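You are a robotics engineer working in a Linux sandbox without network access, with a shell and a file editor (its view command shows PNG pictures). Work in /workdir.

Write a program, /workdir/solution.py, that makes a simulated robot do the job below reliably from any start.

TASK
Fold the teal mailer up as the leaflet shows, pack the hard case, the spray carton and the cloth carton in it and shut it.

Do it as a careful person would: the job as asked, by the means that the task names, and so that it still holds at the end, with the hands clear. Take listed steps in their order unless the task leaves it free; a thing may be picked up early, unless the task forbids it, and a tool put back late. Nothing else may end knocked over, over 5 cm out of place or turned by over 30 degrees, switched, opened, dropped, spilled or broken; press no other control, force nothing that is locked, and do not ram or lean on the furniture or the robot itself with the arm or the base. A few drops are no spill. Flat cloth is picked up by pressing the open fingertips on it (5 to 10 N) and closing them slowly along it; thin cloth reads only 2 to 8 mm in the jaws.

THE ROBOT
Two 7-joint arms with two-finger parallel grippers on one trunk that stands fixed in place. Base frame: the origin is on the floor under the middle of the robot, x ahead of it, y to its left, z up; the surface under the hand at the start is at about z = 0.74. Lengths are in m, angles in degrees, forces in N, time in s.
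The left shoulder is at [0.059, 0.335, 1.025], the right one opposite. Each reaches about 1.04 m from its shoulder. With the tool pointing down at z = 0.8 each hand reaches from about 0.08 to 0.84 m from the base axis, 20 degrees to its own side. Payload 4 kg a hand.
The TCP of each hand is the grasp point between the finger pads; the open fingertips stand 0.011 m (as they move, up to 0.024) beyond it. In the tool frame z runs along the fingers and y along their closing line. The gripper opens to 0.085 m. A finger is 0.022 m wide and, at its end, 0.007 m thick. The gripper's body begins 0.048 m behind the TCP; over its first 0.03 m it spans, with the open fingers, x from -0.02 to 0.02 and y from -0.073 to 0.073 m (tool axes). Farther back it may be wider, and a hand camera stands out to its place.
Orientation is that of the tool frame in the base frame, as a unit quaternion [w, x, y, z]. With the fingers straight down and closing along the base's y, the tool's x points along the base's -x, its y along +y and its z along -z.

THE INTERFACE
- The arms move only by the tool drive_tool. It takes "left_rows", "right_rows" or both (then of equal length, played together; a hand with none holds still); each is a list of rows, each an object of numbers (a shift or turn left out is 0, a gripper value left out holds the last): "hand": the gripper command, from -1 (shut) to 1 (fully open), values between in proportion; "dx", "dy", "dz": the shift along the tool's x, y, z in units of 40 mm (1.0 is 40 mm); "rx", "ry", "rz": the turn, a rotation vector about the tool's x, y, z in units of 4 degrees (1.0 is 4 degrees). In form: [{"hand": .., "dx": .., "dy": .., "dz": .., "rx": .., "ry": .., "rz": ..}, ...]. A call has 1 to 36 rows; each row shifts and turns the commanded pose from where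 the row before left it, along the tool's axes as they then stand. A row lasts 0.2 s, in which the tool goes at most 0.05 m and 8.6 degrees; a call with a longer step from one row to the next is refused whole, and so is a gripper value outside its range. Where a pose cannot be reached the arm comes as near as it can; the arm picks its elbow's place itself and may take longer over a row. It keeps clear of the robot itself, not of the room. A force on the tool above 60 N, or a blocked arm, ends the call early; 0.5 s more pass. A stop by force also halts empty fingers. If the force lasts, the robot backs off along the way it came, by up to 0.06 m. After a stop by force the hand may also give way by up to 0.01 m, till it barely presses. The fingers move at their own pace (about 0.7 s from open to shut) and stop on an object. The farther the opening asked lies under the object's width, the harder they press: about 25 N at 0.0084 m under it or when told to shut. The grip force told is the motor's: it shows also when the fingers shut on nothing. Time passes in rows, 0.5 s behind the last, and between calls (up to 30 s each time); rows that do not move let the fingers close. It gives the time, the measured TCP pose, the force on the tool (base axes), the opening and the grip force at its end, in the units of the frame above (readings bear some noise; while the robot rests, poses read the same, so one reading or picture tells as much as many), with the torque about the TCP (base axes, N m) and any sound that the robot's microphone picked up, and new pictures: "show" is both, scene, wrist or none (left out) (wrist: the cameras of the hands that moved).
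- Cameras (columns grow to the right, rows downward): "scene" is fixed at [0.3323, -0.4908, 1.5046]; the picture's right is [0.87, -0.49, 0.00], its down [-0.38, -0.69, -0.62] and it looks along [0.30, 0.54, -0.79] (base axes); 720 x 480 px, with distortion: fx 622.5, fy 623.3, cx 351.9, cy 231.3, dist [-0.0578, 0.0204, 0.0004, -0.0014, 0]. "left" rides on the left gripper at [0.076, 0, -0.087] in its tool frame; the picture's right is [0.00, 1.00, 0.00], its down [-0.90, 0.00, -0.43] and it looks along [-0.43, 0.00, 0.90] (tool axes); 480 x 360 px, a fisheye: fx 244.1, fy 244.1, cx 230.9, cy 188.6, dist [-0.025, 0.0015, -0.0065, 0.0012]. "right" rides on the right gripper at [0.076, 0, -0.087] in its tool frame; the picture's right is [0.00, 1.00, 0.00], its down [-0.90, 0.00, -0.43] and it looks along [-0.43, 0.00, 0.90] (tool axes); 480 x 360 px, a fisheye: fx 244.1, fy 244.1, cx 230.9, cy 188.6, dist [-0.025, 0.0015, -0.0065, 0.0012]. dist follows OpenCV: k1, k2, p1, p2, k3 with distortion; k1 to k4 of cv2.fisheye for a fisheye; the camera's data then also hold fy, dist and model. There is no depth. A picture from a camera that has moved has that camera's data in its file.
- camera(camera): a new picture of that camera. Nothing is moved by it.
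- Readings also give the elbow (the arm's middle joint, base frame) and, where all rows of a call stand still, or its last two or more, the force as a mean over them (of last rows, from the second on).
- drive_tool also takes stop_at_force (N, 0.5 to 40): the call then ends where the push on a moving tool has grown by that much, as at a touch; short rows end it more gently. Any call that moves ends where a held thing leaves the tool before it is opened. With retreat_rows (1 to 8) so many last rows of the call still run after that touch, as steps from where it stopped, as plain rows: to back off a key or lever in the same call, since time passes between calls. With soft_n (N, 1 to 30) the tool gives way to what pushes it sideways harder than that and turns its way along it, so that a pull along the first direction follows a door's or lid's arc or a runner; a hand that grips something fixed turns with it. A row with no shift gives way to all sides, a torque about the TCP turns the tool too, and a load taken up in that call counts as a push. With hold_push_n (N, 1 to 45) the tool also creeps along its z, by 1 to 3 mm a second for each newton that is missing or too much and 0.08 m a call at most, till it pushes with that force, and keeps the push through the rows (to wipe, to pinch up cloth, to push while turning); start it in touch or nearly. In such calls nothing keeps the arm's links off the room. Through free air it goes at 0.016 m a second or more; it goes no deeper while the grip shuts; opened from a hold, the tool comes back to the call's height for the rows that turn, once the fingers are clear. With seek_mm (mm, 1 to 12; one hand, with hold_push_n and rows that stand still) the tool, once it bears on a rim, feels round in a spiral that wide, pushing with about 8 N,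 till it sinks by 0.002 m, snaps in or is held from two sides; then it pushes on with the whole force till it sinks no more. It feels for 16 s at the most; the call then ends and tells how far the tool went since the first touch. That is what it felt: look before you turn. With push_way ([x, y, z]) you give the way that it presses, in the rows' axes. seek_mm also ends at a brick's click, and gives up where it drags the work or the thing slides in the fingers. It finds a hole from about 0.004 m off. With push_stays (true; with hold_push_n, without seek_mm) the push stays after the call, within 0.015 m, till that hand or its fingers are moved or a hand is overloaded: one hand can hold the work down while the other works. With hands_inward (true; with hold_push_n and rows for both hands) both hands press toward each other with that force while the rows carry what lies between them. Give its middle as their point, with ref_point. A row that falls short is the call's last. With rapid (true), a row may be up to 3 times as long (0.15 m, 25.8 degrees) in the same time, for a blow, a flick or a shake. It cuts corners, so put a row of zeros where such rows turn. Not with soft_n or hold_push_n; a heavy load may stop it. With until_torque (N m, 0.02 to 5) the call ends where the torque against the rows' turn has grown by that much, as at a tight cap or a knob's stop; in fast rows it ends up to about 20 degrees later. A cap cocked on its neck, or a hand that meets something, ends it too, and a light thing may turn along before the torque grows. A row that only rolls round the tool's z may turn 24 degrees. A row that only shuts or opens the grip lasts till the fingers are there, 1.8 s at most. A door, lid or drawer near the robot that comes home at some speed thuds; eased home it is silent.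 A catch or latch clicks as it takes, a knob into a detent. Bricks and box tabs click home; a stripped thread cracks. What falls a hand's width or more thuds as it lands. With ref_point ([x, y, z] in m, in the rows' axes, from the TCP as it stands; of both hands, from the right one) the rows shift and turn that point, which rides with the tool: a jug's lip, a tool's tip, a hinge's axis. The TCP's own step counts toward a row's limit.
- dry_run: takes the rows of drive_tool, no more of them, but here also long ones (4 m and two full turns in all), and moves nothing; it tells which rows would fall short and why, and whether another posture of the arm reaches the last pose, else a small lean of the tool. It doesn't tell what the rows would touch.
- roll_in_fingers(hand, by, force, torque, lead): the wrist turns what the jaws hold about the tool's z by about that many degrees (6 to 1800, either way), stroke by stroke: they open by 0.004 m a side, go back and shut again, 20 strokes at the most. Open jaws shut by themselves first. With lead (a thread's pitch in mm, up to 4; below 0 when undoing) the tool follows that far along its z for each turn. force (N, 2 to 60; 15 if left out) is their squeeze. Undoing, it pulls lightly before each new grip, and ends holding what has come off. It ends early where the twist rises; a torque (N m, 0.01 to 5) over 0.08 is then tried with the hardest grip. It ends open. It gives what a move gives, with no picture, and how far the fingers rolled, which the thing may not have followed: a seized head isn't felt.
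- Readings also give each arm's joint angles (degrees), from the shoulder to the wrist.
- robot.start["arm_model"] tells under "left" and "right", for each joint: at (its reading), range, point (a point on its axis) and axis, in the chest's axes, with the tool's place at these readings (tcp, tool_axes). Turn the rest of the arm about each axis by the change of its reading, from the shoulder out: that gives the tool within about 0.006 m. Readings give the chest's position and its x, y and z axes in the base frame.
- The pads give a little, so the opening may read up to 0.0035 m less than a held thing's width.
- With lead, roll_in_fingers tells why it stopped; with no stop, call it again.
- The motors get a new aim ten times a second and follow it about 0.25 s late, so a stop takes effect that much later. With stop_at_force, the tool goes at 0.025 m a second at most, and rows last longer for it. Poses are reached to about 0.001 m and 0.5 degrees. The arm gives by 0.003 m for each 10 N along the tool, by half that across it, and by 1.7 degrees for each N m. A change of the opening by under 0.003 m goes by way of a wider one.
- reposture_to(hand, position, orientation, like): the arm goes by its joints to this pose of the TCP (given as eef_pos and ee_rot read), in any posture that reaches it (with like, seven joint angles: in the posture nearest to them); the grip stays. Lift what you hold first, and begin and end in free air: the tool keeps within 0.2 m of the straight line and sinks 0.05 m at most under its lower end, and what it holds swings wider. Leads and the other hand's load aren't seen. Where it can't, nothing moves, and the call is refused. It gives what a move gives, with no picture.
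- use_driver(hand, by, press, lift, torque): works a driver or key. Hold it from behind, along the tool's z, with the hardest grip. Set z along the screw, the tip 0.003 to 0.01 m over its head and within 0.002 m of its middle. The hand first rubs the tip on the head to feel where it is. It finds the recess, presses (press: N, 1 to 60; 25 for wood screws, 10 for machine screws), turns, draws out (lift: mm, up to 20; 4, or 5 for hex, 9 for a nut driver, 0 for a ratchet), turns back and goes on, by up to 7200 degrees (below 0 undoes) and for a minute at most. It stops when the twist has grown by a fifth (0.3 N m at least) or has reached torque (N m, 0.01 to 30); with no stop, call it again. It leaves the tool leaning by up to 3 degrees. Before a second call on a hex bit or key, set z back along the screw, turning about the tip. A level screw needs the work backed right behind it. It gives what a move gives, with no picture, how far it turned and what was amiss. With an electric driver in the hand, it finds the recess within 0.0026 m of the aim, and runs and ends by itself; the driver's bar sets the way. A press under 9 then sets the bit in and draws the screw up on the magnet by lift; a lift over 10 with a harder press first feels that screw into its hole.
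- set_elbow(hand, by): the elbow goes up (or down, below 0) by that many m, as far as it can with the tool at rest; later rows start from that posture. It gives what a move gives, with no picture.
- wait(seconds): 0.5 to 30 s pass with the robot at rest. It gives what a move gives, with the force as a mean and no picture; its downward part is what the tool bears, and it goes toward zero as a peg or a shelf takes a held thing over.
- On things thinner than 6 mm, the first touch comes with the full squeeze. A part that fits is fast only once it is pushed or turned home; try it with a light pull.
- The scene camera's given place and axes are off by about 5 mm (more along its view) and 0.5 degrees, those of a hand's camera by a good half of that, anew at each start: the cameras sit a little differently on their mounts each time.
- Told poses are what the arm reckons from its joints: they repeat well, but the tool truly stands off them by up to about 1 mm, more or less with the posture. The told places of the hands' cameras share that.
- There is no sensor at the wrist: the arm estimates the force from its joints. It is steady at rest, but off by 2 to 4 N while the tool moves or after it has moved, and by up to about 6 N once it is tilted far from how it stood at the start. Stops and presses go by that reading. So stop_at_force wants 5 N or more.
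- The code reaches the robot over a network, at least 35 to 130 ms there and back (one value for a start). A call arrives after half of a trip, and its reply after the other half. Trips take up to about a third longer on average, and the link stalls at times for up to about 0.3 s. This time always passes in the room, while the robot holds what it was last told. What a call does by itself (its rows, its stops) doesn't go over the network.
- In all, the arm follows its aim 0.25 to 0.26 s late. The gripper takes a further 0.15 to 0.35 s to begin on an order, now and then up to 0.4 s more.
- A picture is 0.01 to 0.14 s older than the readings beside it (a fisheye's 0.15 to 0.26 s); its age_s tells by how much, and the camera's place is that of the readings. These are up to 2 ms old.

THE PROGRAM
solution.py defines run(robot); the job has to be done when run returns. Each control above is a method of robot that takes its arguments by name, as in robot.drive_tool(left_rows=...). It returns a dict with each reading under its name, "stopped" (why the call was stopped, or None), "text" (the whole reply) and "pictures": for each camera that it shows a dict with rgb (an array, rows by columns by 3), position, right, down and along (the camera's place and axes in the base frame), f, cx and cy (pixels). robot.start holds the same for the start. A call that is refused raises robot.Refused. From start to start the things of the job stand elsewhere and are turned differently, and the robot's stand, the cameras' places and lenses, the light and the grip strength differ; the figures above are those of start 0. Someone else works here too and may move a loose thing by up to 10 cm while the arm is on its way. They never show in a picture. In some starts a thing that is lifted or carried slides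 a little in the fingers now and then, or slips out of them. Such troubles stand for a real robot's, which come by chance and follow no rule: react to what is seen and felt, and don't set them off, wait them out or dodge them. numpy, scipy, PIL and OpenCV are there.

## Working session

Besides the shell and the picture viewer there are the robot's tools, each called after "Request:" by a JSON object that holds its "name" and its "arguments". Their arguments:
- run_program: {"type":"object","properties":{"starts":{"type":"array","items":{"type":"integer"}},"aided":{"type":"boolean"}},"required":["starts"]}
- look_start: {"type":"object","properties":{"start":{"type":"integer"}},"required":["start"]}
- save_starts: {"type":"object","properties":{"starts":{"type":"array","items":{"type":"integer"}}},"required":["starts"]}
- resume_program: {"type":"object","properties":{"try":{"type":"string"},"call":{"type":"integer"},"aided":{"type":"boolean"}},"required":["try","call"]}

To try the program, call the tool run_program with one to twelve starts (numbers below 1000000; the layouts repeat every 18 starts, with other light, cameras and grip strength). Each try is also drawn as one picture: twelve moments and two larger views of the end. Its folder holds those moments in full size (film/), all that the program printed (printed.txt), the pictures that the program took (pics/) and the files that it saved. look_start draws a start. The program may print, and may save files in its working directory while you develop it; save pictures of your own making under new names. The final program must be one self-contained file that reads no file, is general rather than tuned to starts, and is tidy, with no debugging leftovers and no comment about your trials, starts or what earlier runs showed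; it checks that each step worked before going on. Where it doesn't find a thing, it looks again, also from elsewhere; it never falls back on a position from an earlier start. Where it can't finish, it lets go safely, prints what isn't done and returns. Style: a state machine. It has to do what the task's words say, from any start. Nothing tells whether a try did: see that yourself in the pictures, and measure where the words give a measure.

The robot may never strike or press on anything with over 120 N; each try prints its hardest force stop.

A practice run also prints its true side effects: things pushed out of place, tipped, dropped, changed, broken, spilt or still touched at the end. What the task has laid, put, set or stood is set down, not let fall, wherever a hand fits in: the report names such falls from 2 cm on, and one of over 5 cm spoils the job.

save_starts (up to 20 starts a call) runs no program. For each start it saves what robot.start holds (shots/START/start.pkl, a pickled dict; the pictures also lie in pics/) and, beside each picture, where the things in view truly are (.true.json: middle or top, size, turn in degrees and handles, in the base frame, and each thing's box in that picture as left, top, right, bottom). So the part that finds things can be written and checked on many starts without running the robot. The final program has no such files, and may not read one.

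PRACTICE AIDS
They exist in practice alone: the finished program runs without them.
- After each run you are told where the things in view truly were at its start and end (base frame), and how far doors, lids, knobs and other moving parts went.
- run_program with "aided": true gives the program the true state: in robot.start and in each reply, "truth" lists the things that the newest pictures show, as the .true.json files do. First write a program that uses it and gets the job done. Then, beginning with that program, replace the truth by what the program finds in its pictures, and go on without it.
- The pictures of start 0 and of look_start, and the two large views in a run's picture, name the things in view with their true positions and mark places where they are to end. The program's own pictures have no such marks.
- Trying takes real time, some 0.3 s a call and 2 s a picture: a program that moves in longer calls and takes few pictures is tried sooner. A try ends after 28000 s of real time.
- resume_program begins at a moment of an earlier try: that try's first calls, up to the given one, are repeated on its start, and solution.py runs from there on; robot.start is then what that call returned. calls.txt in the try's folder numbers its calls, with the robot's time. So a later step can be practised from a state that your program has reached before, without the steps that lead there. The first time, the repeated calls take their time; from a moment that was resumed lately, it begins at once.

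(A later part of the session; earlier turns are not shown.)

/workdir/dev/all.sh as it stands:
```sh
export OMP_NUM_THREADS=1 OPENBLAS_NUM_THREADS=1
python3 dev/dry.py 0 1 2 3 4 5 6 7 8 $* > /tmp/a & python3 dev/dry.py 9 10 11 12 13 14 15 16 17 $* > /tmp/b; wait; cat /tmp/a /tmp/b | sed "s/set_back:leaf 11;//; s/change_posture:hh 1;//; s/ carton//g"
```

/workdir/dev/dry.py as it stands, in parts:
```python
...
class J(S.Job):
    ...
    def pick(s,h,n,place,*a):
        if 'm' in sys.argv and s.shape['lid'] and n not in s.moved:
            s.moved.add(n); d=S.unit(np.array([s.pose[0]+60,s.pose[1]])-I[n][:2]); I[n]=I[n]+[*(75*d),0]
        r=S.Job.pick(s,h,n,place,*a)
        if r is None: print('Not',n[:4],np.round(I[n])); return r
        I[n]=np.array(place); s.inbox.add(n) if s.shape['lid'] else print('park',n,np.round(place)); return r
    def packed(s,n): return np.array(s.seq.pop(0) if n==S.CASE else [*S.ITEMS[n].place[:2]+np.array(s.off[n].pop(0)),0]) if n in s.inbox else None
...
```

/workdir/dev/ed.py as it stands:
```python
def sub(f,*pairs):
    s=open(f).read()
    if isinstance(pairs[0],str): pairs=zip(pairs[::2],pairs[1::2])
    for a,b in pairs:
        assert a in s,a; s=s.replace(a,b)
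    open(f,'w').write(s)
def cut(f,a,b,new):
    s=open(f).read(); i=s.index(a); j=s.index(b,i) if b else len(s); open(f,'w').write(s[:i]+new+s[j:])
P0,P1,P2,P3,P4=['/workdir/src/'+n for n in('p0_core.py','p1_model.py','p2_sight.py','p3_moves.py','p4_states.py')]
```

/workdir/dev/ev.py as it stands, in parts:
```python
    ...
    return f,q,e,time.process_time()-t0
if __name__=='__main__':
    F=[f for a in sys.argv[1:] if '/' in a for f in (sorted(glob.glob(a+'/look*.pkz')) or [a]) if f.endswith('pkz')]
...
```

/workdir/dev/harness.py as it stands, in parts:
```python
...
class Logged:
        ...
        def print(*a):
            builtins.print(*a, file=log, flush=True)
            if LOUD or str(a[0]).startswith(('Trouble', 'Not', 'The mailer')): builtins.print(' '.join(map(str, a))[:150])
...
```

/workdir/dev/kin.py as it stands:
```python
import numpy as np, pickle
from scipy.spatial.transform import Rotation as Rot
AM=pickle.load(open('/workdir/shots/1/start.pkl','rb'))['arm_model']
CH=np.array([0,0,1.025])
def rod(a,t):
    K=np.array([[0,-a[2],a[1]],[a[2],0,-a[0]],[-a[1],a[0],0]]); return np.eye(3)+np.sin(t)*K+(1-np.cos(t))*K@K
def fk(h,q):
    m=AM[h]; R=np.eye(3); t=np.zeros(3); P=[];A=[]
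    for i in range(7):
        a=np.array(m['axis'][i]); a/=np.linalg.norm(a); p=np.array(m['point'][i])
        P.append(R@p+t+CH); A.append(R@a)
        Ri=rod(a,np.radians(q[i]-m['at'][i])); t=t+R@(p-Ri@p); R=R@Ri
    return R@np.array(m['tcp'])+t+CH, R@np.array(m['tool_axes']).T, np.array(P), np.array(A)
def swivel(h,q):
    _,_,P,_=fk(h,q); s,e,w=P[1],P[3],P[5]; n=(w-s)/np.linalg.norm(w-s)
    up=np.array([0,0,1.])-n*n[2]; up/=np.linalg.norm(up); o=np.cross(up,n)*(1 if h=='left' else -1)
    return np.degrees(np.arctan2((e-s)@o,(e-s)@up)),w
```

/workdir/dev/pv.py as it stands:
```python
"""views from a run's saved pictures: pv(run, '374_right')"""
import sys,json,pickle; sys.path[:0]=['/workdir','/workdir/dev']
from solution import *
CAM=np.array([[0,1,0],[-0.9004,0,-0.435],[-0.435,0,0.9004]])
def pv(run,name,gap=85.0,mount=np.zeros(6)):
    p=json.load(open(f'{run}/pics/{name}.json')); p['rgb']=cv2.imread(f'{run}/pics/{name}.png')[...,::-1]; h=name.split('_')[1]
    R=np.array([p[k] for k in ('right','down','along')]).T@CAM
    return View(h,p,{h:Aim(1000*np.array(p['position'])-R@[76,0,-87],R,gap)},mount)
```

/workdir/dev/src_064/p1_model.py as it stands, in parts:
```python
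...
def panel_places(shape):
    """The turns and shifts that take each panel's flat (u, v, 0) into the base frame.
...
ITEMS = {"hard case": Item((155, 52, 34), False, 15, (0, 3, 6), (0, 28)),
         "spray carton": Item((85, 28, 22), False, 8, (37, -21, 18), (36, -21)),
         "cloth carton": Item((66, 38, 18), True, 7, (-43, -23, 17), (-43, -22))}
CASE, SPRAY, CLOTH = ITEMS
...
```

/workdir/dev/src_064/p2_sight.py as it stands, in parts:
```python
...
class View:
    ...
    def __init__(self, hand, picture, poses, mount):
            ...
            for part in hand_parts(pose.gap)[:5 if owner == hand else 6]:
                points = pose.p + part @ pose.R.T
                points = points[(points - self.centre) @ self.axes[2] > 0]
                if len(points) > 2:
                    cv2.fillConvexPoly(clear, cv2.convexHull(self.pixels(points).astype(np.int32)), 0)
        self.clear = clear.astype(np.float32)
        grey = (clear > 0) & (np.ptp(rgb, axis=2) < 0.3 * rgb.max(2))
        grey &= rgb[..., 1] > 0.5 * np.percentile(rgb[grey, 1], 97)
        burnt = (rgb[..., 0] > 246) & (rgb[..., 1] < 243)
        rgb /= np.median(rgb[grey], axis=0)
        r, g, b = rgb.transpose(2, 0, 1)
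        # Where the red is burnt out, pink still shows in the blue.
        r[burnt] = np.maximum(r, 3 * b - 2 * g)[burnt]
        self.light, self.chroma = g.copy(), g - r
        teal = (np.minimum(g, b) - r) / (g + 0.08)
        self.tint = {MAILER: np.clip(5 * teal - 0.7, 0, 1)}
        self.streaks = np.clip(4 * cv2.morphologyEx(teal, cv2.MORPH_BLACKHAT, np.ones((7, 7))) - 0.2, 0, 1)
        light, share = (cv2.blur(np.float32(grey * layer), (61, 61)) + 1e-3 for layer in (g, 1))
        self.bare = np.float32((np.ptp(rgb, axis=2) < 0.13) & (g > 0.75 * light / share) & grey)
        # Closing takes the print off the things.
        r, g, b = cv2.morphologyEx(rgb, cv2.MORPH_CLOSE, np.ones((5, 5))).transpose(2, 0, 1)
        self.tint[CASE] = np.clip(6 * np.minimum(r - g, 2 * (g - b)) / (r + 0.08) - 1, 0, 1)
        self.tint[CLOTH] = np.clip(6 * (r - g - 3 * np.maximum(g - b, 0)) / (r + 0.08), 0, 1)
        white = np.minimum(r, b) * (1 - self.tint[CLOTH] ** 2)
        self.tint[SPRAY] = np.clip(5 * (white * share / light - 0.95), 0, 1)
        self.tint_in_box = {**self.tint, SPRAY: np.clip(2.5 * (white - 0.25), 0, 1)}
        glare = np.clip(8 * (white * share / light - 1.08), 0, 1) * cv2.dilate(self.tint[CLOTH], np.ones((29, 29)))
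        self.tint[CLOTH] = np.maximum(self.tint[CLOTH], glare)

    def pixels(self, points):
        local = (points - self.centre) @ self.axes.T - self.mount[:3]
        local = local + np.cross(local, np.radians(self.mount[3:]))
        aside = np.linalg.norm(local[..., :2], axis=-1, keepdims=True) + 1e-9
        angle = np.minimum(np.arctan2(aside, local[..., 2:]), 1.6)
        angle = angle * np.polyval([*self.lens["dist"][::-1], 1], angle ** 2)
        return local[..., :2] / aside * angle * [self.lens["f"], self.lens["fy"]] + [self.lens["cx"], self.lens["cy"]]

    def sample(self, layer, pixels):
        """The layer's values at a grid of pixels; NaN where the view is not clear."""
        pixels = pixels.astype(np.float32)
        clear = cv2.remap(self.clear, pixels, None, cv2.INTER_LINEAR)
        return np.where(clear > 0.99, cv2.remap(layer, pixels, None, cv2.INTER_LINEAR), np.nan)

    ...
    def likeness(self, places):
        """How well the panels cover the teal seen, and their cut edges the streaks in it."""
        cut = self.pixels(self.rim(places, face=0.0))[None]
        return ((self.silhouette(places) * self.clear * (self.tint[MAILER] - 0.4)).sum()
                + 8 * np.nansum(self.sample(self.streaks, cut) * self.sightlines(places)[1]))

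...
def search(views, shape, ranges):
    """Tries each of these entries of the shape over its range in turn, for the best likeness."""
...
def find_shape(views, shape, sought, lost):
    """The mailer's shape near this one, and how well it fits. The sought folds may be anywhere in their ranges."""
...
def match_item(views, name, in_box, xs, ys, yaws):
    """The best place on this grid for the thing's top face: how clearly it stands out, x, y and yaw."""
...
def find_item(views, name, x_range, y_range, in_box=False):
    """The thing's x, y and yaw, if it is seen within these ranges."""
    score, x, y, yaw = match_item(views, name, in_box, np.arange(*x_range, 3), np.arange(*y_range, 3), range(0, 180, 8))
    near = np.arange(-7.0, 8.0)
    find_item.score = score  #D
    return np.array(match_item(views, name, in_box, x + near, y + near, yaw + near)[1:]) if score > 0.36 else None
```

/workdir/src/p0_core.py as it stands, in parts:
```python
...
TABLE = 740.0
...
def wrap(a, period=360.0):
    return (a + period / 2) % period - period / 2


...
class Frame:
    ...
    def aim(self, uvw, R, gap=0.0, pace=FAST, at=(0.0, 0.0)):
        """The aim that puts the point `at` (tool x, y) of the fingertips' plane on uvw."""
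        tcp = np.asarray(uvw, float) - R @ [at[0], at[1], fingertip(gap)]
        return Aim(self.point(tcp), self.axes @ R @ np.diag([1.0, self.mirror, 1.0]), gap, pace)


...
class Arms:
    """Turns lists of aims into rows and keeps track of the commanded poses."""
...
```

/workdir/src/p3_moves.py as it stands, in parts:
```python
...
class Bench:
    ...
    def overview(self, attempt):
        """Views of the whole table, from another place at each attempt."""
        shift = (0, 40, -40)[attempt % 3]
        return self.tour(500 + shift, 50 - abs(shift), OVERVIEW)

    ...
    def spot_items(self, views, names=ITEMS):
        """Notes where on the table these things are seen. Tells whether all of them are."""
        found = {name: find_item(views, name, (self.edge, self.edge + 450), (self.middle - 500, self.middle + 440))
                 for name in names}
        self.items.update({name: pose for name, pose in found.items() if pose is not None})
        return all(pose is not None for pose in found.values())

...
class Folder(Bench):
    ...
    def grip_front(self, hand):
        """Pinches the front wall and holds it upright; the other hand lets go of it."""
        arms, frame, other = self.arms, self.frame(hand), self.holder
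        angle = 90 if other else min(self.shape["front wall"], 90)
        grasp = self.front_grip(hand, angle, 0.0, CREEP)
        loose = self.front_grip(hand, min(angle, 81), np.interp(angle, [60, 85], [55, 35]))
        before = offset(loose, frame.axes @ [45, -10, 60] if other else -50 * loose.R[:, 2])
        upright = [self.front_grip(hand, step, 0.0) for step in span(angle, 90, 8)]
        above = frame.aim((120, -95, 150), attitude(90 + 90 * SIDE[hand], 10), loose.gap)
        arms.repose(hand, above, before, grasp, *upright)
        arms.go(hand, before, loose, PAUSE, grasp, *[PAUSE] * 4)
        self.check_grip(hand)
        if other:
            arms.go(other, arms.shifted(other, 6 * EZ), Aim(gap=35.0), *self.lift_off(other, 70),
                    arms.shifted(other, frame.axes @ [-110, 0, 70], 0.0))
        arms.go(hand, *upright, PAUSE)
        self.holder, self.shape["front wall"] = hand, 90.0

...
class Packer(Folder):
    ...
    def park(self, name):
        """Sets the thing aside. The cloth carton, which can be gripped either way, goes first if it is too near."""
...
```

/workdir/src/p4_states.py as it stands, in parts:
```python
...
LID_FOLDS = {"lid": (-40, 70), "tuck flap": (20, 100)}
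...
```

Request:
{"name": "resume_program", "arguments": {"try": "064_start32", "call": 303, "aided": true}}

```text
start 32: the program ran to its end; ended at 1006 s after 45 calls; force stops 0; side effects: none; picture: runs/069_start32/film.png
truly, at the start (base frame, m): teal mailer middle [0.525, 0.166, 0.741], turned -78.0 degrees; hard case middle [0.482, 0.447, 0.757], turned 176.0 degrees; teal mailer inside top [0.529, 0.167, 0.743], turned -78.0 degrees; spray carton middle [0.42, -0.156, 0.751], turned -73.0 degrees; cloth carton middle [0.614, -0.135, 0.749], turned -151.0 degrees; teal mailer left wall top middle [0.49, 0.332, 0.741], turned to 0.0 degrees (shut 90.0, open 0.0); teal mailer left inner wall middle [0.483, 0.366, 0.741], turned to 0.0 degrees (shut 90.0, open 0.0); teal mailer left outer wall middle [0.497, 0.298, 0.741], turned to -0.0 degrees (shut 90.0, open 0.0); teal mailer left back ear middle [0.584, 0.306, 0.741], turned to 0.0 degrees (shut 90.0, open 0.0); teal mailer right front ear middle [0.465, 0.026, 0.741], turned to -0.0 degrees (shut 90.0, open 0.0); teal mailer right inner wall middle [0.566, -0.034, 0.741], turned to 0.0 degrees (shut 90.0, open 0.0); teal mailer right wall top middle [0.559, -0.001, 0.741], turned to 0.0 degrees (shut 90.0, open 0.0); teal mailer right outer wall middle [0.552, 0.034, 0.741], turned to -0.0 degrees (shut 90.0, open 0.0); teal mailer left front ear middle [0.415, 0.271, 0.741], turned to -0.0 degrees (shut 90.0, open 0.0); teal mailer left lid wing middle [0.673, 0.314, 0.741], turned to 0.0 degrees (shut 90.0, open 0.0); teal mailer back wall middle [0.611, 0.184, 0.741], turned to -0.0 degrees (shut 90.0, open 0.0)
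truly, at the end (base frame, m): teal mailer right wall top middle [0.468, -0.106, 0.805], turned to 88.9 degrees (shut 90.0, open 0.0); teal mailer left wall top middle [0.478, 0.094, 0.804], turned to 90.6 degrees (shut 90.0, open 0.0); teal mailer right front ear middle [0.434, -0.104, 0.773], turned to 89.5 degrees (shut 90.0, open 0.0); teal mailer right lid wing middle [0.469, -0.097, 0.779], turned to 92.9 degrees (shut 90.0, open 0.0); teal mailer right outer wall middle [0.467, -0.109, 0.773], turned to 89.6 degrees (shut 90.0, open 0.0); teal mailer right inner wall middle [0.468, -0.102, 0.774], turned to 90.4 degrees (shut 90.0, open 0.0); teal mailer left outer wall middle [0.478, 0.098, 0.773], turned to 89.6 degrees (shut 90.0, open 0.0); teal mailer left lid wing middle [0.478, 0.084, 0.779], turned to 94.2 degrees (shut 90.0, open 0.0); teal mailer left inner wall middle [0.477, 0.091, 0.773], turned to 88.7 degrees (shut 90.0, open 0.0); teal mailer lid middle [0.473, -0.006, 0.802], turned to 91.2 degrees (shut 90.0, open 0.0); hand nut middle [0.573, -0.44, 0.878], turned -90.0 degrees; teal mailer front wall middle [0.414, -0.003, 0.773], turned to 85.6 degrees (shut 90.0, open 0.0); teal mailer tuck flap middle [0.419, -0.003, 0.772], turned to 88.3 degrees (shut 90.0, open 0.0); clamp flange middle [0.573, -0.44, 0.859], turned -90.0 degrees; new wheel middle [0.573, -0.44, 0.84], turned -90.0 degrees; teal mailer back wall middle [0.528, -0.009, 0.773], turned to 91.2 degrees (shut 90.0, open 0.0)
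truly, parts that move: teal mailer left wall top turns from 90 (shut) to 0 (open) degrees: 0 at the start, 0 to 90.7 on the way, 90.6 at the end; teal mailer left inner wall turns from 90 (shut) to 0 (open) degrees: 0 at the start, 0 to 88.7 on the way, 88.7 at the end; teal mailer left outer wall turns from 90 (shut) to 0 (open) degrees: -0 at the start, -0 to 90.4 on the way, 89.6 at the end; teal mailer left back ear turns from 90 (shut) to 0 (open) degrees: 0 at the start, 0 to 90.5 on the way, 89.5 at the end; teal mailer right front ear turns from 90 (shut) to 0 (open) degrees: -0 at the start, -0 to 89.5 on the way, 89.5 at the end; teal mailer right inner wall turns from 90 (shut) to 0 (open) degrees: 0 at the start, 0 to 90.4 on the way, 90.4 at the end; teal mailer right wall top turns from 90 (shut) to 0 (open) degrees: 0 at the start, 0 to 89 on the way, 88.9 at the end; teal mailer right outer wall turns from 90 (shut) to 0 (open) degrees: -0 at the start, -0 to 89.6 on the way, 89.6 at the end
look1 t904 q0.74 RLW93 LLW94 RWT89 LWT91 TF47 ROW90 LOW90 L54 FW91 BW91 x464 y-3 yaw-91 | err TF-5
== t904 shutting the lid
  reopened L e[1,0,9] g0.0 TF105 LIW89 L-14 BW84 RBE90 LBE90
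look2 t938 q0.71 TF62 RIW90 L12 | err 
== t938 shutting the lid
  lid L e[1,0,9] g0.0 L41 BW88
  lid L e[1,0,9] g0.0 TF80 L38 BW91
  lid L e[1,1,9] g0.0 TF98 L40
  lid L e[1,1,8] g0.0 R e[1,1,1] g37.1 TF122 L43 x468
  lid L e[1,1,8] g0.0 R e[0,0,1] g37.1 L65
  lid L e[0,1,8] g0.0 R e[0,1,1] g71.1 TF98 LFE90 L77 FW84
  lid L e[0,1,8] g0.0 R e[-1,1,1] g71.1 TF88 L91 RFE90
  front pushed R e[0,2,1] g71.7 FW86 x473 y-6 yaw-93
look3 t1006 q0.67  | err L-12
The mailer is folded, packed and shut.
```

```bash
cd /workdir && cat > dev/evl.py <<'E'
from pv import *
import glob,zlib,os
for r in sys.argv[1:]:
    d=pickle.loads(zlib.decompress(open(sorted(glob.glob(r+'/look*.pkz'))[-1],'rb').read()))
    if d['prior']['lid']!=90: continue
    names=[os.path.basename(f)[:-5] for f in sorted(glob.glob(r+'/pics/*t.json'))][-4:]
    V=[pv(r,n,1000*d['reply'][n.split('_')[1]+'_gripper_width'],d['mounts'][n.split('_')[1]]) for n in names]
    s0=search(V,d['prior'],2*[(k,np.arange(*v,5)) for k,v in LID_FOLDS.items()])
    s,q=find_shape(V,d['prior'],LID_FOLDS,False)
    L=[sum(v.likeness(panel_places({**s,'lid':l,'tuck flap':f})) for v in V) for l,f in((90,90),(80,97),(70,103),(65,95),(55,55))]
    print(r[5:],'search',s0['lid'],s0['tuck flap'],'fit L%.0f F%.0f q%.2f'%(s['lid'],s['tuck flap'],q),np.round(np.array(L)-L[0]))
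E
OMP_NUM_THREADS=1 python3 dev/evl.py runs/06[2-9]_*
```

```text
062_start18 search 90.0 90.0 fit L82 F88 q0.71 [    0.   -51.  -333.  -817. -3250.]
062_start19 search 90.0 90.0 fit L80 F88 q0.69 [    0.   -27.  -310.  -792. -3342.]
062_start21 search 90.0 90.0 fit L81 F93 q0.68 [    0.   -71.  -375.  -877. -3301.]
062_start24 search 90.0 90.0 fit L82 F86 q0.66 [    0.   -66.  -348.  -800. -3236.]
062_start25 search 90.0 90.0 fit L82 F87 q0.66 [    0.   -78.  -353.  -879. -3412.]
062_start27 search 90.0 90.0 fit L82 F88 q0.70 [    0.   -52.  -342.  -858. -3280.]
062_start30 search 90.0 90.0 fit L81 F87 q0.67 [    0.   -63.  -345.  -800. -3252.]
063_start20 search 90.0 90.0 fit L83 F87 q0.66 [    0.   -67.  -358.  -851. -3314.]
064_start31 search 90.0 90.0 fit L80 F88 q0.66 [    0.   -39.  -314.  -730. -3216.]
064_start32 search 55.0 55.0 fit L55 F44 q0.72 [   0.   73.  473. 1168. 4670.]
064_start33 search 90.0 90.0 fit L81 F88 q0.68 [    0.   -67.  -369.  -900. -3371.]
064_start38 search 90.0 90.0 fit L82 F87 q0.69 [    0.   -78.  -394.  -900. -3392.]
064_start41 search 90.0 90.0 fit L82 F87 q0.70 [    0.   -49.  -323.  -827. -3289.]
064_start47 search 90.0 90.0 fit L80 F88 q0.68 [    0.   -36.  -323.  -785. -3363.]
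064_start52 search 90.0 90.0 fit L81 F87 q0.69 [    0.   -76.  -384.  -906. -3487.]
067_start32 search 90.0 90.0 fit L82 F87 q0.67 [    0.   -63.  -360.  -854. -3355.]
068_start32 search 90.0 90.0 fit L81 F86 q0.63 [    0.   -42.  -316.  -714. -3163.]
069_start32 search 90.0 90.0 fit L80 F92 q0.67 [    0.   -41.  -316.  -834. -3317.]
```

```bash
cd /workdir && cat > dev/evs.py <<'E'
"""survey margins: true score / best false score"""
from pv import *
import glob,zlib,os
def truth(st):
    T={t['name']:t for c in('scene','left','right') for t in json.load(open(f'/workdir/shots/{st%18}/pics/000_{c}.true.json'))['things']}
    return {n:1000*np.array(T[n]['centre'][:2]) for n in ITEMS if n in T}
mm=cv2.minMaxLoc
def smap(V,n,xs,ys):
    A=[]; cv2.minMaxLoc=lambda a:(A.append(a),mm(a))[1]; match_item(V,n,False,xs,ys,range(0,180,8)); cv2.minMaxLoc=mm; return np.max(A,0)
def load(r):
    d=pickle.loads(zlib.decompress(open(r+'/look01.pkz','rb').read()))
    names=[os.path.basename(f)[:-5] for f in sorted(glob.glob(r+'/pics/*t.json'))][2:12]
    return d,[pv(r,n,0.,d['mounts'][n.split('_')[1]]) for n in names]
if __name__=='__main__':
  for r in sys.argv[1:]:
    d,V=load(r); E,M=d['room']; xs,ys=np.arange(E,E+450,3),np.arange(M-500,M+440,3); T=truth(int(r.split('start')[1])); o=''
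    for n in T:
      for W in (V[:4],V)[:1+(n==SPRAY)]:
        S=smap(W,n,xs,ys); near=np.hypot(xs[:,None]-T[n][0],ys-T[n][1])<(90 if n==CASE else 50); F=S*~near; i,j=np.unravel_index(F.argmax(),F.shape)
        o+=' %s %.2f/%.2f'%(n[:2],S[near].max(),F.max())+('(%d,%d)'%(xs[i]-E,ys[j]-M) if F.max()>.25 else '')
    print(r[5:].replace('start',''),o)
E
export OMP_NUM_THREADS=1; (python3 dev/evs.py runs/062_* > /tmp/a & python3 dev/evs.py runs/064_* > /tmp/b; wait; cat /tmp/a /tmp/b)
```

```text
062_18  ha 0.82/0.15 sp 0.85/0.28(24,22) sp 0.85/0.23 cl 0.58/0.09
062_19  ha 0.74/0.16 sp 0.82/0.29(111,238) sp 0.82/0.23 cl 0.60/0.10
062_20  ha 0.84/0.15 sp 0.81/0.24 sp 0.79/0.22 cl 0.66/0.08
062_21  ha 0.78/0.14 sp 0.75/0.39(240,268) sp 0.74/0.35(240,268) cl 0.62/0.08
062_24  ha 0.82/0.14 sp 0.62/0.37(21,370) sp 0.55/0.34(18,370) cl 0.63/0.11
062_25  ha 0.81/0.15 sp 0.79/0.37(27,379) sp 0.77/0.29(24,382) cl 0.65/0.15
062_27  ha 0.70/0.14 sp 0.82/0.23 sp 0.81/0.21 cl 0.65/0.09
062_30  ha 0.78/0.16 sp 0.77/0.30(24,379) sp 0.75/0.28(21,373) cl 0.60/0.13
064_26  ha 0.84/0.16 sp 0.73/0.40(54,-182) sp 0.76/0.26(18,-167) cl 0.59/0.11
064_31  ha 0.81/0.16 sp 0.77/0.41(54,-197) sp 0.78/0.23 cl 0.49/0.10
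064_32  ha 0.75/0.15 sp 0.82/0.38(27,370) sp 0.82/0.34(27,373) cl 0.57/0.16
064_33  ha 0.84/0.17 sp 0.79/0.37(15,370) sp 0.80/0.25(12,367) cl 0.36/0.12
064_38  ha 0.83/0.14 sp 0.77/0.22 sp 0.78/0.21 cl 0.65/0.07
064_41  ha 0.81/0.14 sp 0.72/0.20 sp 0.71/0.20 cl 0.63/0.06
064_47  ha 0.76/0.14 sp 0.31/0.38(24,142) sp 0.37/0.29(15,142) cl 0.58/0.10
064_52  ha 0.82/0.15 sp 0.79/0.28(171,394) sp 0.79/0.27(168,394) cl 0.61/0.08
```

```bash
cd /workdir && cat > /tmp/v.py <<'E'
import sys; sys.path.insert(0,'/workdir/dev')
from evs import *
rows=[]
for r,n in (('runs/064_start47',SPRAY),('runs/062_start24',SPRAY),('runs/064_start33',CLOTH),('runs/064_start31',CLOTH)):
    d,V=load(r); T=truth(int(r.split('start')[1])); names=[os.path.basename(f)[:-5] for f in sorted(glob.glob(r+'/pics/*t.json'))][2:12]
    a,b=[],[]
    for k in (1,3,5,7,9,0,2):
        v=V[k]; im=cv2.imread(f'{r}/pics/{names[k]}.png'); xs=T[n][0]+np.arange(80,-80,-1.); ys=T[n][1]+np.arange(80,-80,-1.)
        g=np.stack(np.meshgrid(xs,ys,[TABLE+20],indexing='ij'),-1)[:,:,0]; px=v.pixels(g).astype(np.float32)
        a.append(cv2.remap(im,px,None,1)); t=v.sample(v.tint[n],px); m=np.dstack([np.nan_to_num(t)*255]*3).astype(np.uint8); m[np.isnan(t)]=(120,0,0); b.append(m)
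    rows+=[np.hstack(a),np.hstack(b)]
cv2.imwrite('/tmp/m.png',np.vstack(rows))
E
python3 /tmp/v.py
```

```text
(no output)
```

View /tmp/m.png

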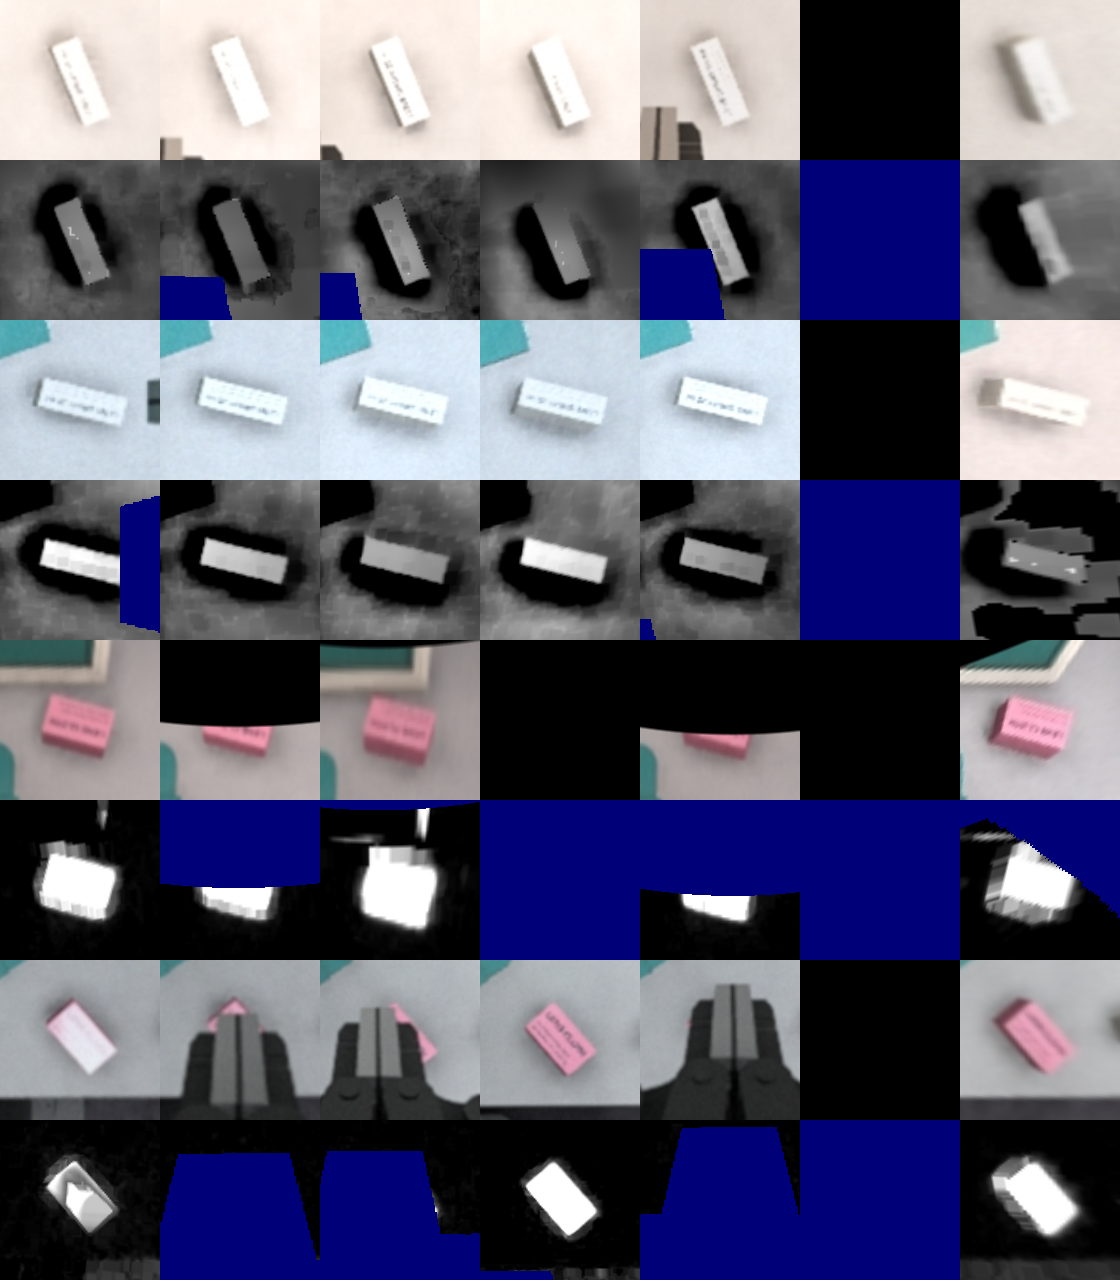

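```bash
cd /workdir && cat > /tmp/e.py <<'E'
import sys; sys.path.insert(0,'/workdir/dev')
from ed import *
sub(P2,'''        burnt = (rgb[..., 0] > 246) & (rgb[..., 1] < 243)
        rgb /= np.median(rgb[grey], axis=0)
        r, g, b = rgb.transpose(2, 0, 1)
        # Where the red is burnt out, pink still shows in the blue.
        r[burnt] = np.maximum(r, 3 * b - 2 * g)[burnt]
''','''        burnt = rgb > 246
        rosy = burnt[..., 0] & (rgb[..., 1] < 243)
        rgb /= np.median(rgb[grey], axis=0)
        # A burnt-out channel is taken to be as bright as any other; with the red alone, pink still shows in the blue.
        rgb = np.where(burnt, rgb.max(2, keepdims=True), rgb)
        r, g, b = rgb.transpose(2, 0, 1)
        r[rosy] = np.maximum(r, 3 * b - 2 * g)[rosy]
''','''        self.tint[SPRAY] = np.clip(5 * (white * share / light - 0.95), 0, 1)
''','''        # The white carton stands out against its own shade; bare table between coloured or dark things is not to.
        amid_grey = cv2.erode(cv2.dilate(np.uint8(grey), np.ones((5, 5))), np.ones((9, 9)))
        self.tint[SPRAY] = np.clip(5 * (white * share / light - 0.93), np.float32(0.35) * (1 - amid_grey), 1)
''')
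E
python3 /tmp/e.py; python3 build.py help; export OMP_NUM_THREADS=1; (python3 dev/evs.py runs/062_* > /tmp/a & python3 dev/evs.py runs/064_* > /tmp/b; wait; cat /tmp/a /tmp/b)
```

```text
062_18  ha 0.82/0.15 sp 0.79/0.25(261,391) sp 0.81/0.22 cl 0.59/0.09
062_19  ha 0.74/0.16 sp 0.79/0.20 sp 0.79/0.20 cl 0.60/0.10
062_20  ha 0.84/0.15 sp 0.79/0.24 sp 0.76/0.21 cl 0.66/0.08
062_21  ha 0.78/0.14 sp 0.78/0.31(240,268) sp 0.74/0.27(243,265) cl 0.63/0.08
062_24  ha 0.82/0.14 sp 0.74/0.31(21,373) sp 0.73/0.30(21,373) cl 0.63/0.11
062_25  ha 0.81/0.15 sp 0.79/0.29(24,379) sp 0.77/0.23 cl 0.65/0.15
062_27  ha 0.70/0.14 sp 0.80/0.22 sp 0.78/0.21 cl 0.65/0.09
062_30  ha 0.78/0.16 sp 0.73/0.28(24,370) sp 0.71/0.26(18,370) cl 0.61/0.13
064_26  ha 0.84/0.16 sp 0.69/0.35(81,-194) sp 0.73/0.19 cl 0.59/0.11
064_31  ha 0.81/0.16 sp 0.72/0.41(72,-185) sp 0.74/0.19 cl 0.49/0.10
064_32  ha 0.75/0.15 sp 0.79/0.33(27,370) sp 0.78/0.29(24,370) cl 0.57/0.16
064_33  ha 0.84/0.17 sp 0.74/0.30(18,370) sp 0.75/0.20 cl 0.36/0.12
064_38  ha 0.83/0.14 sp 0.74/0.21 sp 0.75/0.20 cl 0.65/0.07
064_41  ha 0.81/0.14 sp 0.72/0.19 sp 0.72/0.19 cl 0.65/0.07
064_47  ha 0.76/0.14 sp 0.66/0.26(420,7) sp 0.64/0.24 cl 0.56/0.10
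064_52  ha 0.82/0.15 sp 0.77/0.28(168,394) sp 0.78/0.27(168,394) cl 0.63/0.08
```

```bash
cd /workdir && cat dev/lk.py | head -20; cat > dev/evc.py <<'E'
"""scores of close looks, in-box looks (present / absent), old vs new positions"""
from lk import *
import importlib.util,collections
src=''.join(open(f).read() for f in sorted(glob.glob('/workdir/dev/src_064/p[012]*.py'))); O={}; exec(src,O)
R=collections.defaultdict(list)
for f in [f for a in sys.argv[1:] for f in sorted(glob.glob(a+'/look*.pkz'))]:
    d=pickle.loads(zlib.decompress(open(f,'rb').read()))
    if 'item' not in d: continue
    d=load(f); n=d['item']; V=d['views']; X,Y=d['prior']['x'],d['prior']['y']; box=not d['close']
    a=Arms(type('r',(),{'start':d['reply']})); W=[O['View'](v.hand,v.lens,a.aim,v.mount) for v in V]
    if box: arg=((X-45,X+46),(Y-78,Y+79),True)
    else: m=a.aim[V[0].hand]; x,y,_=m.p+45*m.R[:,0]; arg=((x-120,x+120),(y-120,y+120))
    p=find_item(V,n,*arg); s=find_item.score; q=O['find_item'](W,n,*arg); R[n,box].append((round(s,2),f[9:-4].replace('start','').replace('look','')))
    if p is None or q is None or np.abs(wrap(p-q,180)).max()>2.1: print(f,n,box,p,q)
    if box and n==CASE and not R.get((f[:16],SPRAY)):
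        for m in (SPRAY,CLOTH): find_item(V,m,*arg); R[m,'absent'].append((-round(find_item.score,2),''))
    if n==SPRAY and d['prior']['lid']: R[f[:16],SPRAY]=1
for k,v in R.items():
    if k[0] in ITEMS: print(k,len(v),sorted(v)[:3])
E
export OMP_NUM_THREADS=1; (python3 dev/evc.py runs/062_* > /tmp/a & python3 dev/evc.py runs/064_* > /tmp/b; wait; cat /tmp/a /tmp/b)
```

```text
"""helpers for the lookNN.pkz dumps; main: lk.py files... -> /tmp/m.png (green truth, red fit)"""
import sys,pickle,zlib,glob; sys.path[:0]=['/workdir','/workdir/dev']
from solution import *
class RB: pass
def load(f):
    d=pickle.loads(zlib.decompress(open(f,'rb').read())); rb=RB(); rb.start=r=d['reply']; a=Arms(rb)
    d['views']=[View(h,r['pictures'][h],a.aim,d['mounts'][h]) for h in HANDS if h in r['pictures']]
    T=d['truth']; t=dict(d['prior']); t.update({n:v['now'] for n,v in T.items() if 'now' in v and n in PANELS}); m=T.get('teal mailer')
    if m: t.update(x=1000*m['centre'][0],y=1000*m['centre'][1],yaw=t['yaw']+wrap(m['yaw']-t['yaw'],180))
    if 'ranges' in d: d.update(sought={n:(r[0],r[-1]+5) for n,r in d['ranges']},lost=False)
    d['t']=t; return d
def draw(v,shapes,z=2,edges=None):
    P=[v.pixels(v.rim(panel_places(s))) for s in shapes]; c=P[0].mean(0); x0,y0=np.clip(c-[160,120],0,[160,120]).astype(int)
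    im=cv2.resize(np.ascontiguousarray(v.lens['rgb'][y0:y0+240,x0:x0+320]),None,fx=z,fy=z,interpolation=cv2.INTER_CUBIC)
    im=(255*(im/255.)**.7).astype(np.uint8); Z=lambda p:np.round(((p-[x0,y0]+.5)*z-.5)*8).astype(np.int32)
    for p,col in zip(P,((255,255,0),(255,0,0))):
        for q in Z(p): cv2.circle(im,tuple(q.tolist()),4,col,-1,cv2.LINE_AA,3)
    if edges:
        pl=panel_places(edges); i,n,f=v.edges(pl,3); p=v.pixels(v.rim(pl)[i])
        for a,b in zip(p,f): cv2.circle(im,tuple(Z(a).tolist()),14,(255,255,255) if np.linalg.norm(a-b)<1.2 else (255,0,255),1,cv2.LINE_AA,3)
('hard case', False) 9 [(0.82, '19/21'), (0.82, '30/20'), (0.86, '24/20')]
('cloth carton', False) 16 [(0.72, '20/30'), (0.74, '19/29'), (0.75, '19/01')]
('spray carton', False) 16 [(0.7, '24/01'), (0.72, '20/27'), (0.73, '18/03')]
('hard case', True) 23 [(0.77, '19/32'), (0.77, '25/33'), (0.77, '27/33')]
('spray carton', 'absent') 16 [(-0.11, ''), (-0.1, ''), (-0.09, '')]
('cloth carton', 'absent') 16 [(-0.01, ''), (-0.01, ''), (-0.01, '')]
('spray carton', True) 8 [(0.7, '19/28'), (0.73, '21/28'), (0.74, '18/29')]
('cloth carton', True) 7 [(0.67, '30/30'), (0.68, '18/32'), (0.7, '19/31')]
('spray carton', False) 16 [(0.68, '47/26'), (0.69, '47/24'), (0.7, '31/25')]
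('cloth carton', False) 28 [(0.44, '26/14'), (0.45, '26/08'), (0.48, '26/12')]
('hard case', False) 8 [(0.81, '31/20'), (0.85, '47/19'), (0.86, '52/23')]
('hard case', True) 21 [(0.76, '31/31'), (0.76, '38/31'), (0.77, '41/31')]
('spray carton', 'absent') 14 [(-0.14, ''), (-0.1, ''), (-0.1, '')]
('cloth carton', 'absent') 14 [(-0.01, ''), (-0.01, ''), (-0.0, '')]
('spray carton', True) 7 [(0.68, '47/28'), (0.7, '31/27'), (0.73, '32/27')]
('cloth carton', True) 7 [(0.68, '32/30'), (0.69, '38/30'), (0.69, '52/33')]
```

```bash
cd /workdir && cat > /tmp/e.py <<'E'
import sys; sys.path.insert(0,'/workdir/dev')
from ed import *
sub(P2,'''    near = np.arange(-7.0, 8.0)
    find_item.score = score  #D
    return np.array(match_item(views, name, in_box, x + near, y + near, yaw + near)[1:]) if score > 0.36 else None
''','''    find_item.score = score  #D
    if score < (0.45 if name == SPRAY else 0.28):
        return None
    near = np.arange(-7.0, 8.0)
    return np.array(match_item(views, name, in_box, x + near, y + near, yaw + near)[1:])
''')
E
python3 /tmp/e.py; python3 build.py help && sh dev/all.sh m | cut -c1-200; python3 build.py tries=9
```

```text
0 300 0 t969    clearance 24 ;
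1 250 0 t940  Not clot [ 438. -249.    0.] ;   clearance 0 ; Not spra [434. -52. -90.] ; Trouble while packing the cloth: the spray cannot be set ;
2 300 0 t960    clearance 27 ;   clearance 0 ; Not clot [ 604. -152.    0.] ;   clearance 17 ;
3 350 50 t962    clearance 0 ; Not spra [ 617. -122.   90.] ;   clearance 28 ;
4 300 0 t966    clearance 0 ; Not spra [ 608. -180.   90.] ;
5 400 0 t936   clearance 0 ; Not clot [ 611. -163.    0.] ;   clearance 27 ;
6 400 0 t933   clearance 7 ; Not clot [ 671. -133. -158.] ;   clearance 21 ;
7 300 0 t959    clearance 22 ;   clearance 0 ; Not clot [ 614. -141.    0.] ;
8 300 0 t997    clearance 0 ; Not clot [ 607. -170.    0.] ;
9 350 100 t875  pick:wall 11; snap:wall 11; change_posture:wall 11;   clearance 19 ;   clearance 14 ; Not clot [ 494. -185.    0.] ;   clearance 16 ; Trouble while packing the cloth: the cloth is not 
10 250 0 t924 
11 350 50 t934    clearance 28 ;   clearance 27 ;   clearance 0 ; Not clot [646. -95. 101.] ;
12 400 0 t872   clearance 15 ;
13 300 0 t985    clearance 27 ;   clearance 0 ; Not clot [ 604. -152.    0.] ;   clearance 17 ;
14 350 50 t964    clearance 0 ; Not clot [ 617. -122.    0.] ;
15 400 0 t869 
16 300 0 t1023    clearance 0 ; Not clot [ 607. -170.    0.] ;
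17 350 50 t798  Not spra [ 455. -292.   90.] ; Not clot [ 460. -198.    0.] ; Trouble while packing the spray: the cloth cannot be set ; Not done: packing the spray; settling the spray; packing ;
```

```bash
cd /workdir && python3 - <<'E'
import sys; sys.path.insert(0,'/workdir/dev')
from ed import *
sub('dev/dry.py',"I[n]=np.array(place); s.inbox.add(n) if s.shape['lid'] else print","I[n]=np.array(place); (s.inbox.add(n),s.items.update({n:I[n]})) if len(a)>1 else print")
E
export OMP_NUM_THREADS=1; python3 dev/dry.py 1 9 17 m | cut -c1-250; python3 dev/dry.py 17 m v | grep -v "^ *[0-9]* t" | tail -32 | cut -c1-150; grep -n "width\|gap" dev/fake.py | cut -c1-250
```

```text
1 250 0 t933 set_back:leaf 11;
9 350 100 t932 change_posture:hh 1; pick:wall 11; snap:wall 11; change_posture:wall 11;   clearance 19 ;   clearance 14 ;
17 350 50 t812 change_posture:hh 1; Not spra [ 455. -292.   90.] ; Not clot [ 460. -198.    0.] ; Trouble while packing the spray carton: the cloth carton cannot be set ; Not done: packing the spray carton; settling the spray carton; packing ;
== t783 packing the spray carton
  clearance 104
Not spra [ 455. -292.   90.]
  clearance 101
Not clot [ 460. -198.    0.]
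Trouble while packing the spray carton: the cloth carton cannot be set aside
== t790 packing the spray carton
  clearance 104
Not spra [ 455. -292.   90.]
  clearance 101
Not clot [ 460. -198.    0.]
Trouble while packing the spray carton: the cloth carton cannot be set aside
== t796 packing the spray carton
  clearance 104
Not spra [ 455. -292.   90.]
  clearance 101
Not clot [ 460. -198.    0.]
Trouble while packing the spray carton: the cloth carton cannot be set aside
== t802 packing the spray carton
  clearance 104
Not spra [ 455. -292.   90.]
  clearance 101
Not clot [ 460. -198.    0.]
Trouble while packing the spray carton: the cloth carton cannot be set aside
== t809 packing the spray carton
  clearance 104
Not spra [ 455. -292.   90.]
  clearance 101
Not clot [ 460. -198.    0.]
Trouble while packing the spray carton: the cloth carton cannot be set aside
Not done: packing the spray carton; settling the spray carton; packing the cloth carton; settling the cloth carton; settling the hard case; shutting t

12:def handpts(gap):
13:    gap=round(gap/5)*5
14:    if gap not in _c:
15:        h0=24-(np.sqrt(57.15**2-(gap/2-5.5)**2)-32.9); P=[]
17:            P.append(box(-11,11,s*gap/2,s*(gap/2+7),h0,h0+37)); P.append(box(-11,11,s*gap/2,s*(gap/2+13),h0+6,h0+37))
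19:                y=(1-t)*min(73,31+gap/2)+t*62; h=(1-t)*(44+h0)+t*87
20:                P.append(box(-14-5*t,14+5*t,s*(gap/2*(1-t)),s*y,h-3,h+3))
24:        P=np.vstack(P); P[:,2]=24-P[:,2]; _c[gap]=P
25:    return _c[gap]
36:            r.update({h+'_eef_pos':list(p),h+'_ee_rot':[x[3],*x[:3]],h+'_ft_force':[0,0,0],h+'_gripper_width':(s.g[h]+11 if round(s.g[h],2) in(40,16,54) else max(3,s.g[h]))/1000,h+'_joint angles':list(s.q[h]),h+'_elbow':list(fk(h,s.q[h])[2][3])})
```

```bash
cd /workdir && python3 - <<'E'
import sys; sys.path.insert(0,'/workdir/dev')
from ed import *
sub(P4,'''        if other:
            self.park(other)
''','''        if other:
            self.spot_items(self.overview(0), [name, other])
            self.park(other)
''')
E
export OMP_NUM_THREADS=1; python3 build.py help; python3 dev/dry.py 17 m | cut -c1-250; python3 build.py tries=9
```

```text
17 350 50 t985 change_posture:hh 1; Not spra [ 455. -292.   90.] ; Not clot [ 460. -198.    0.] ; Trouble while packing the spray carton: the cloth carton cannot be set ;   clearance 26 ;
```

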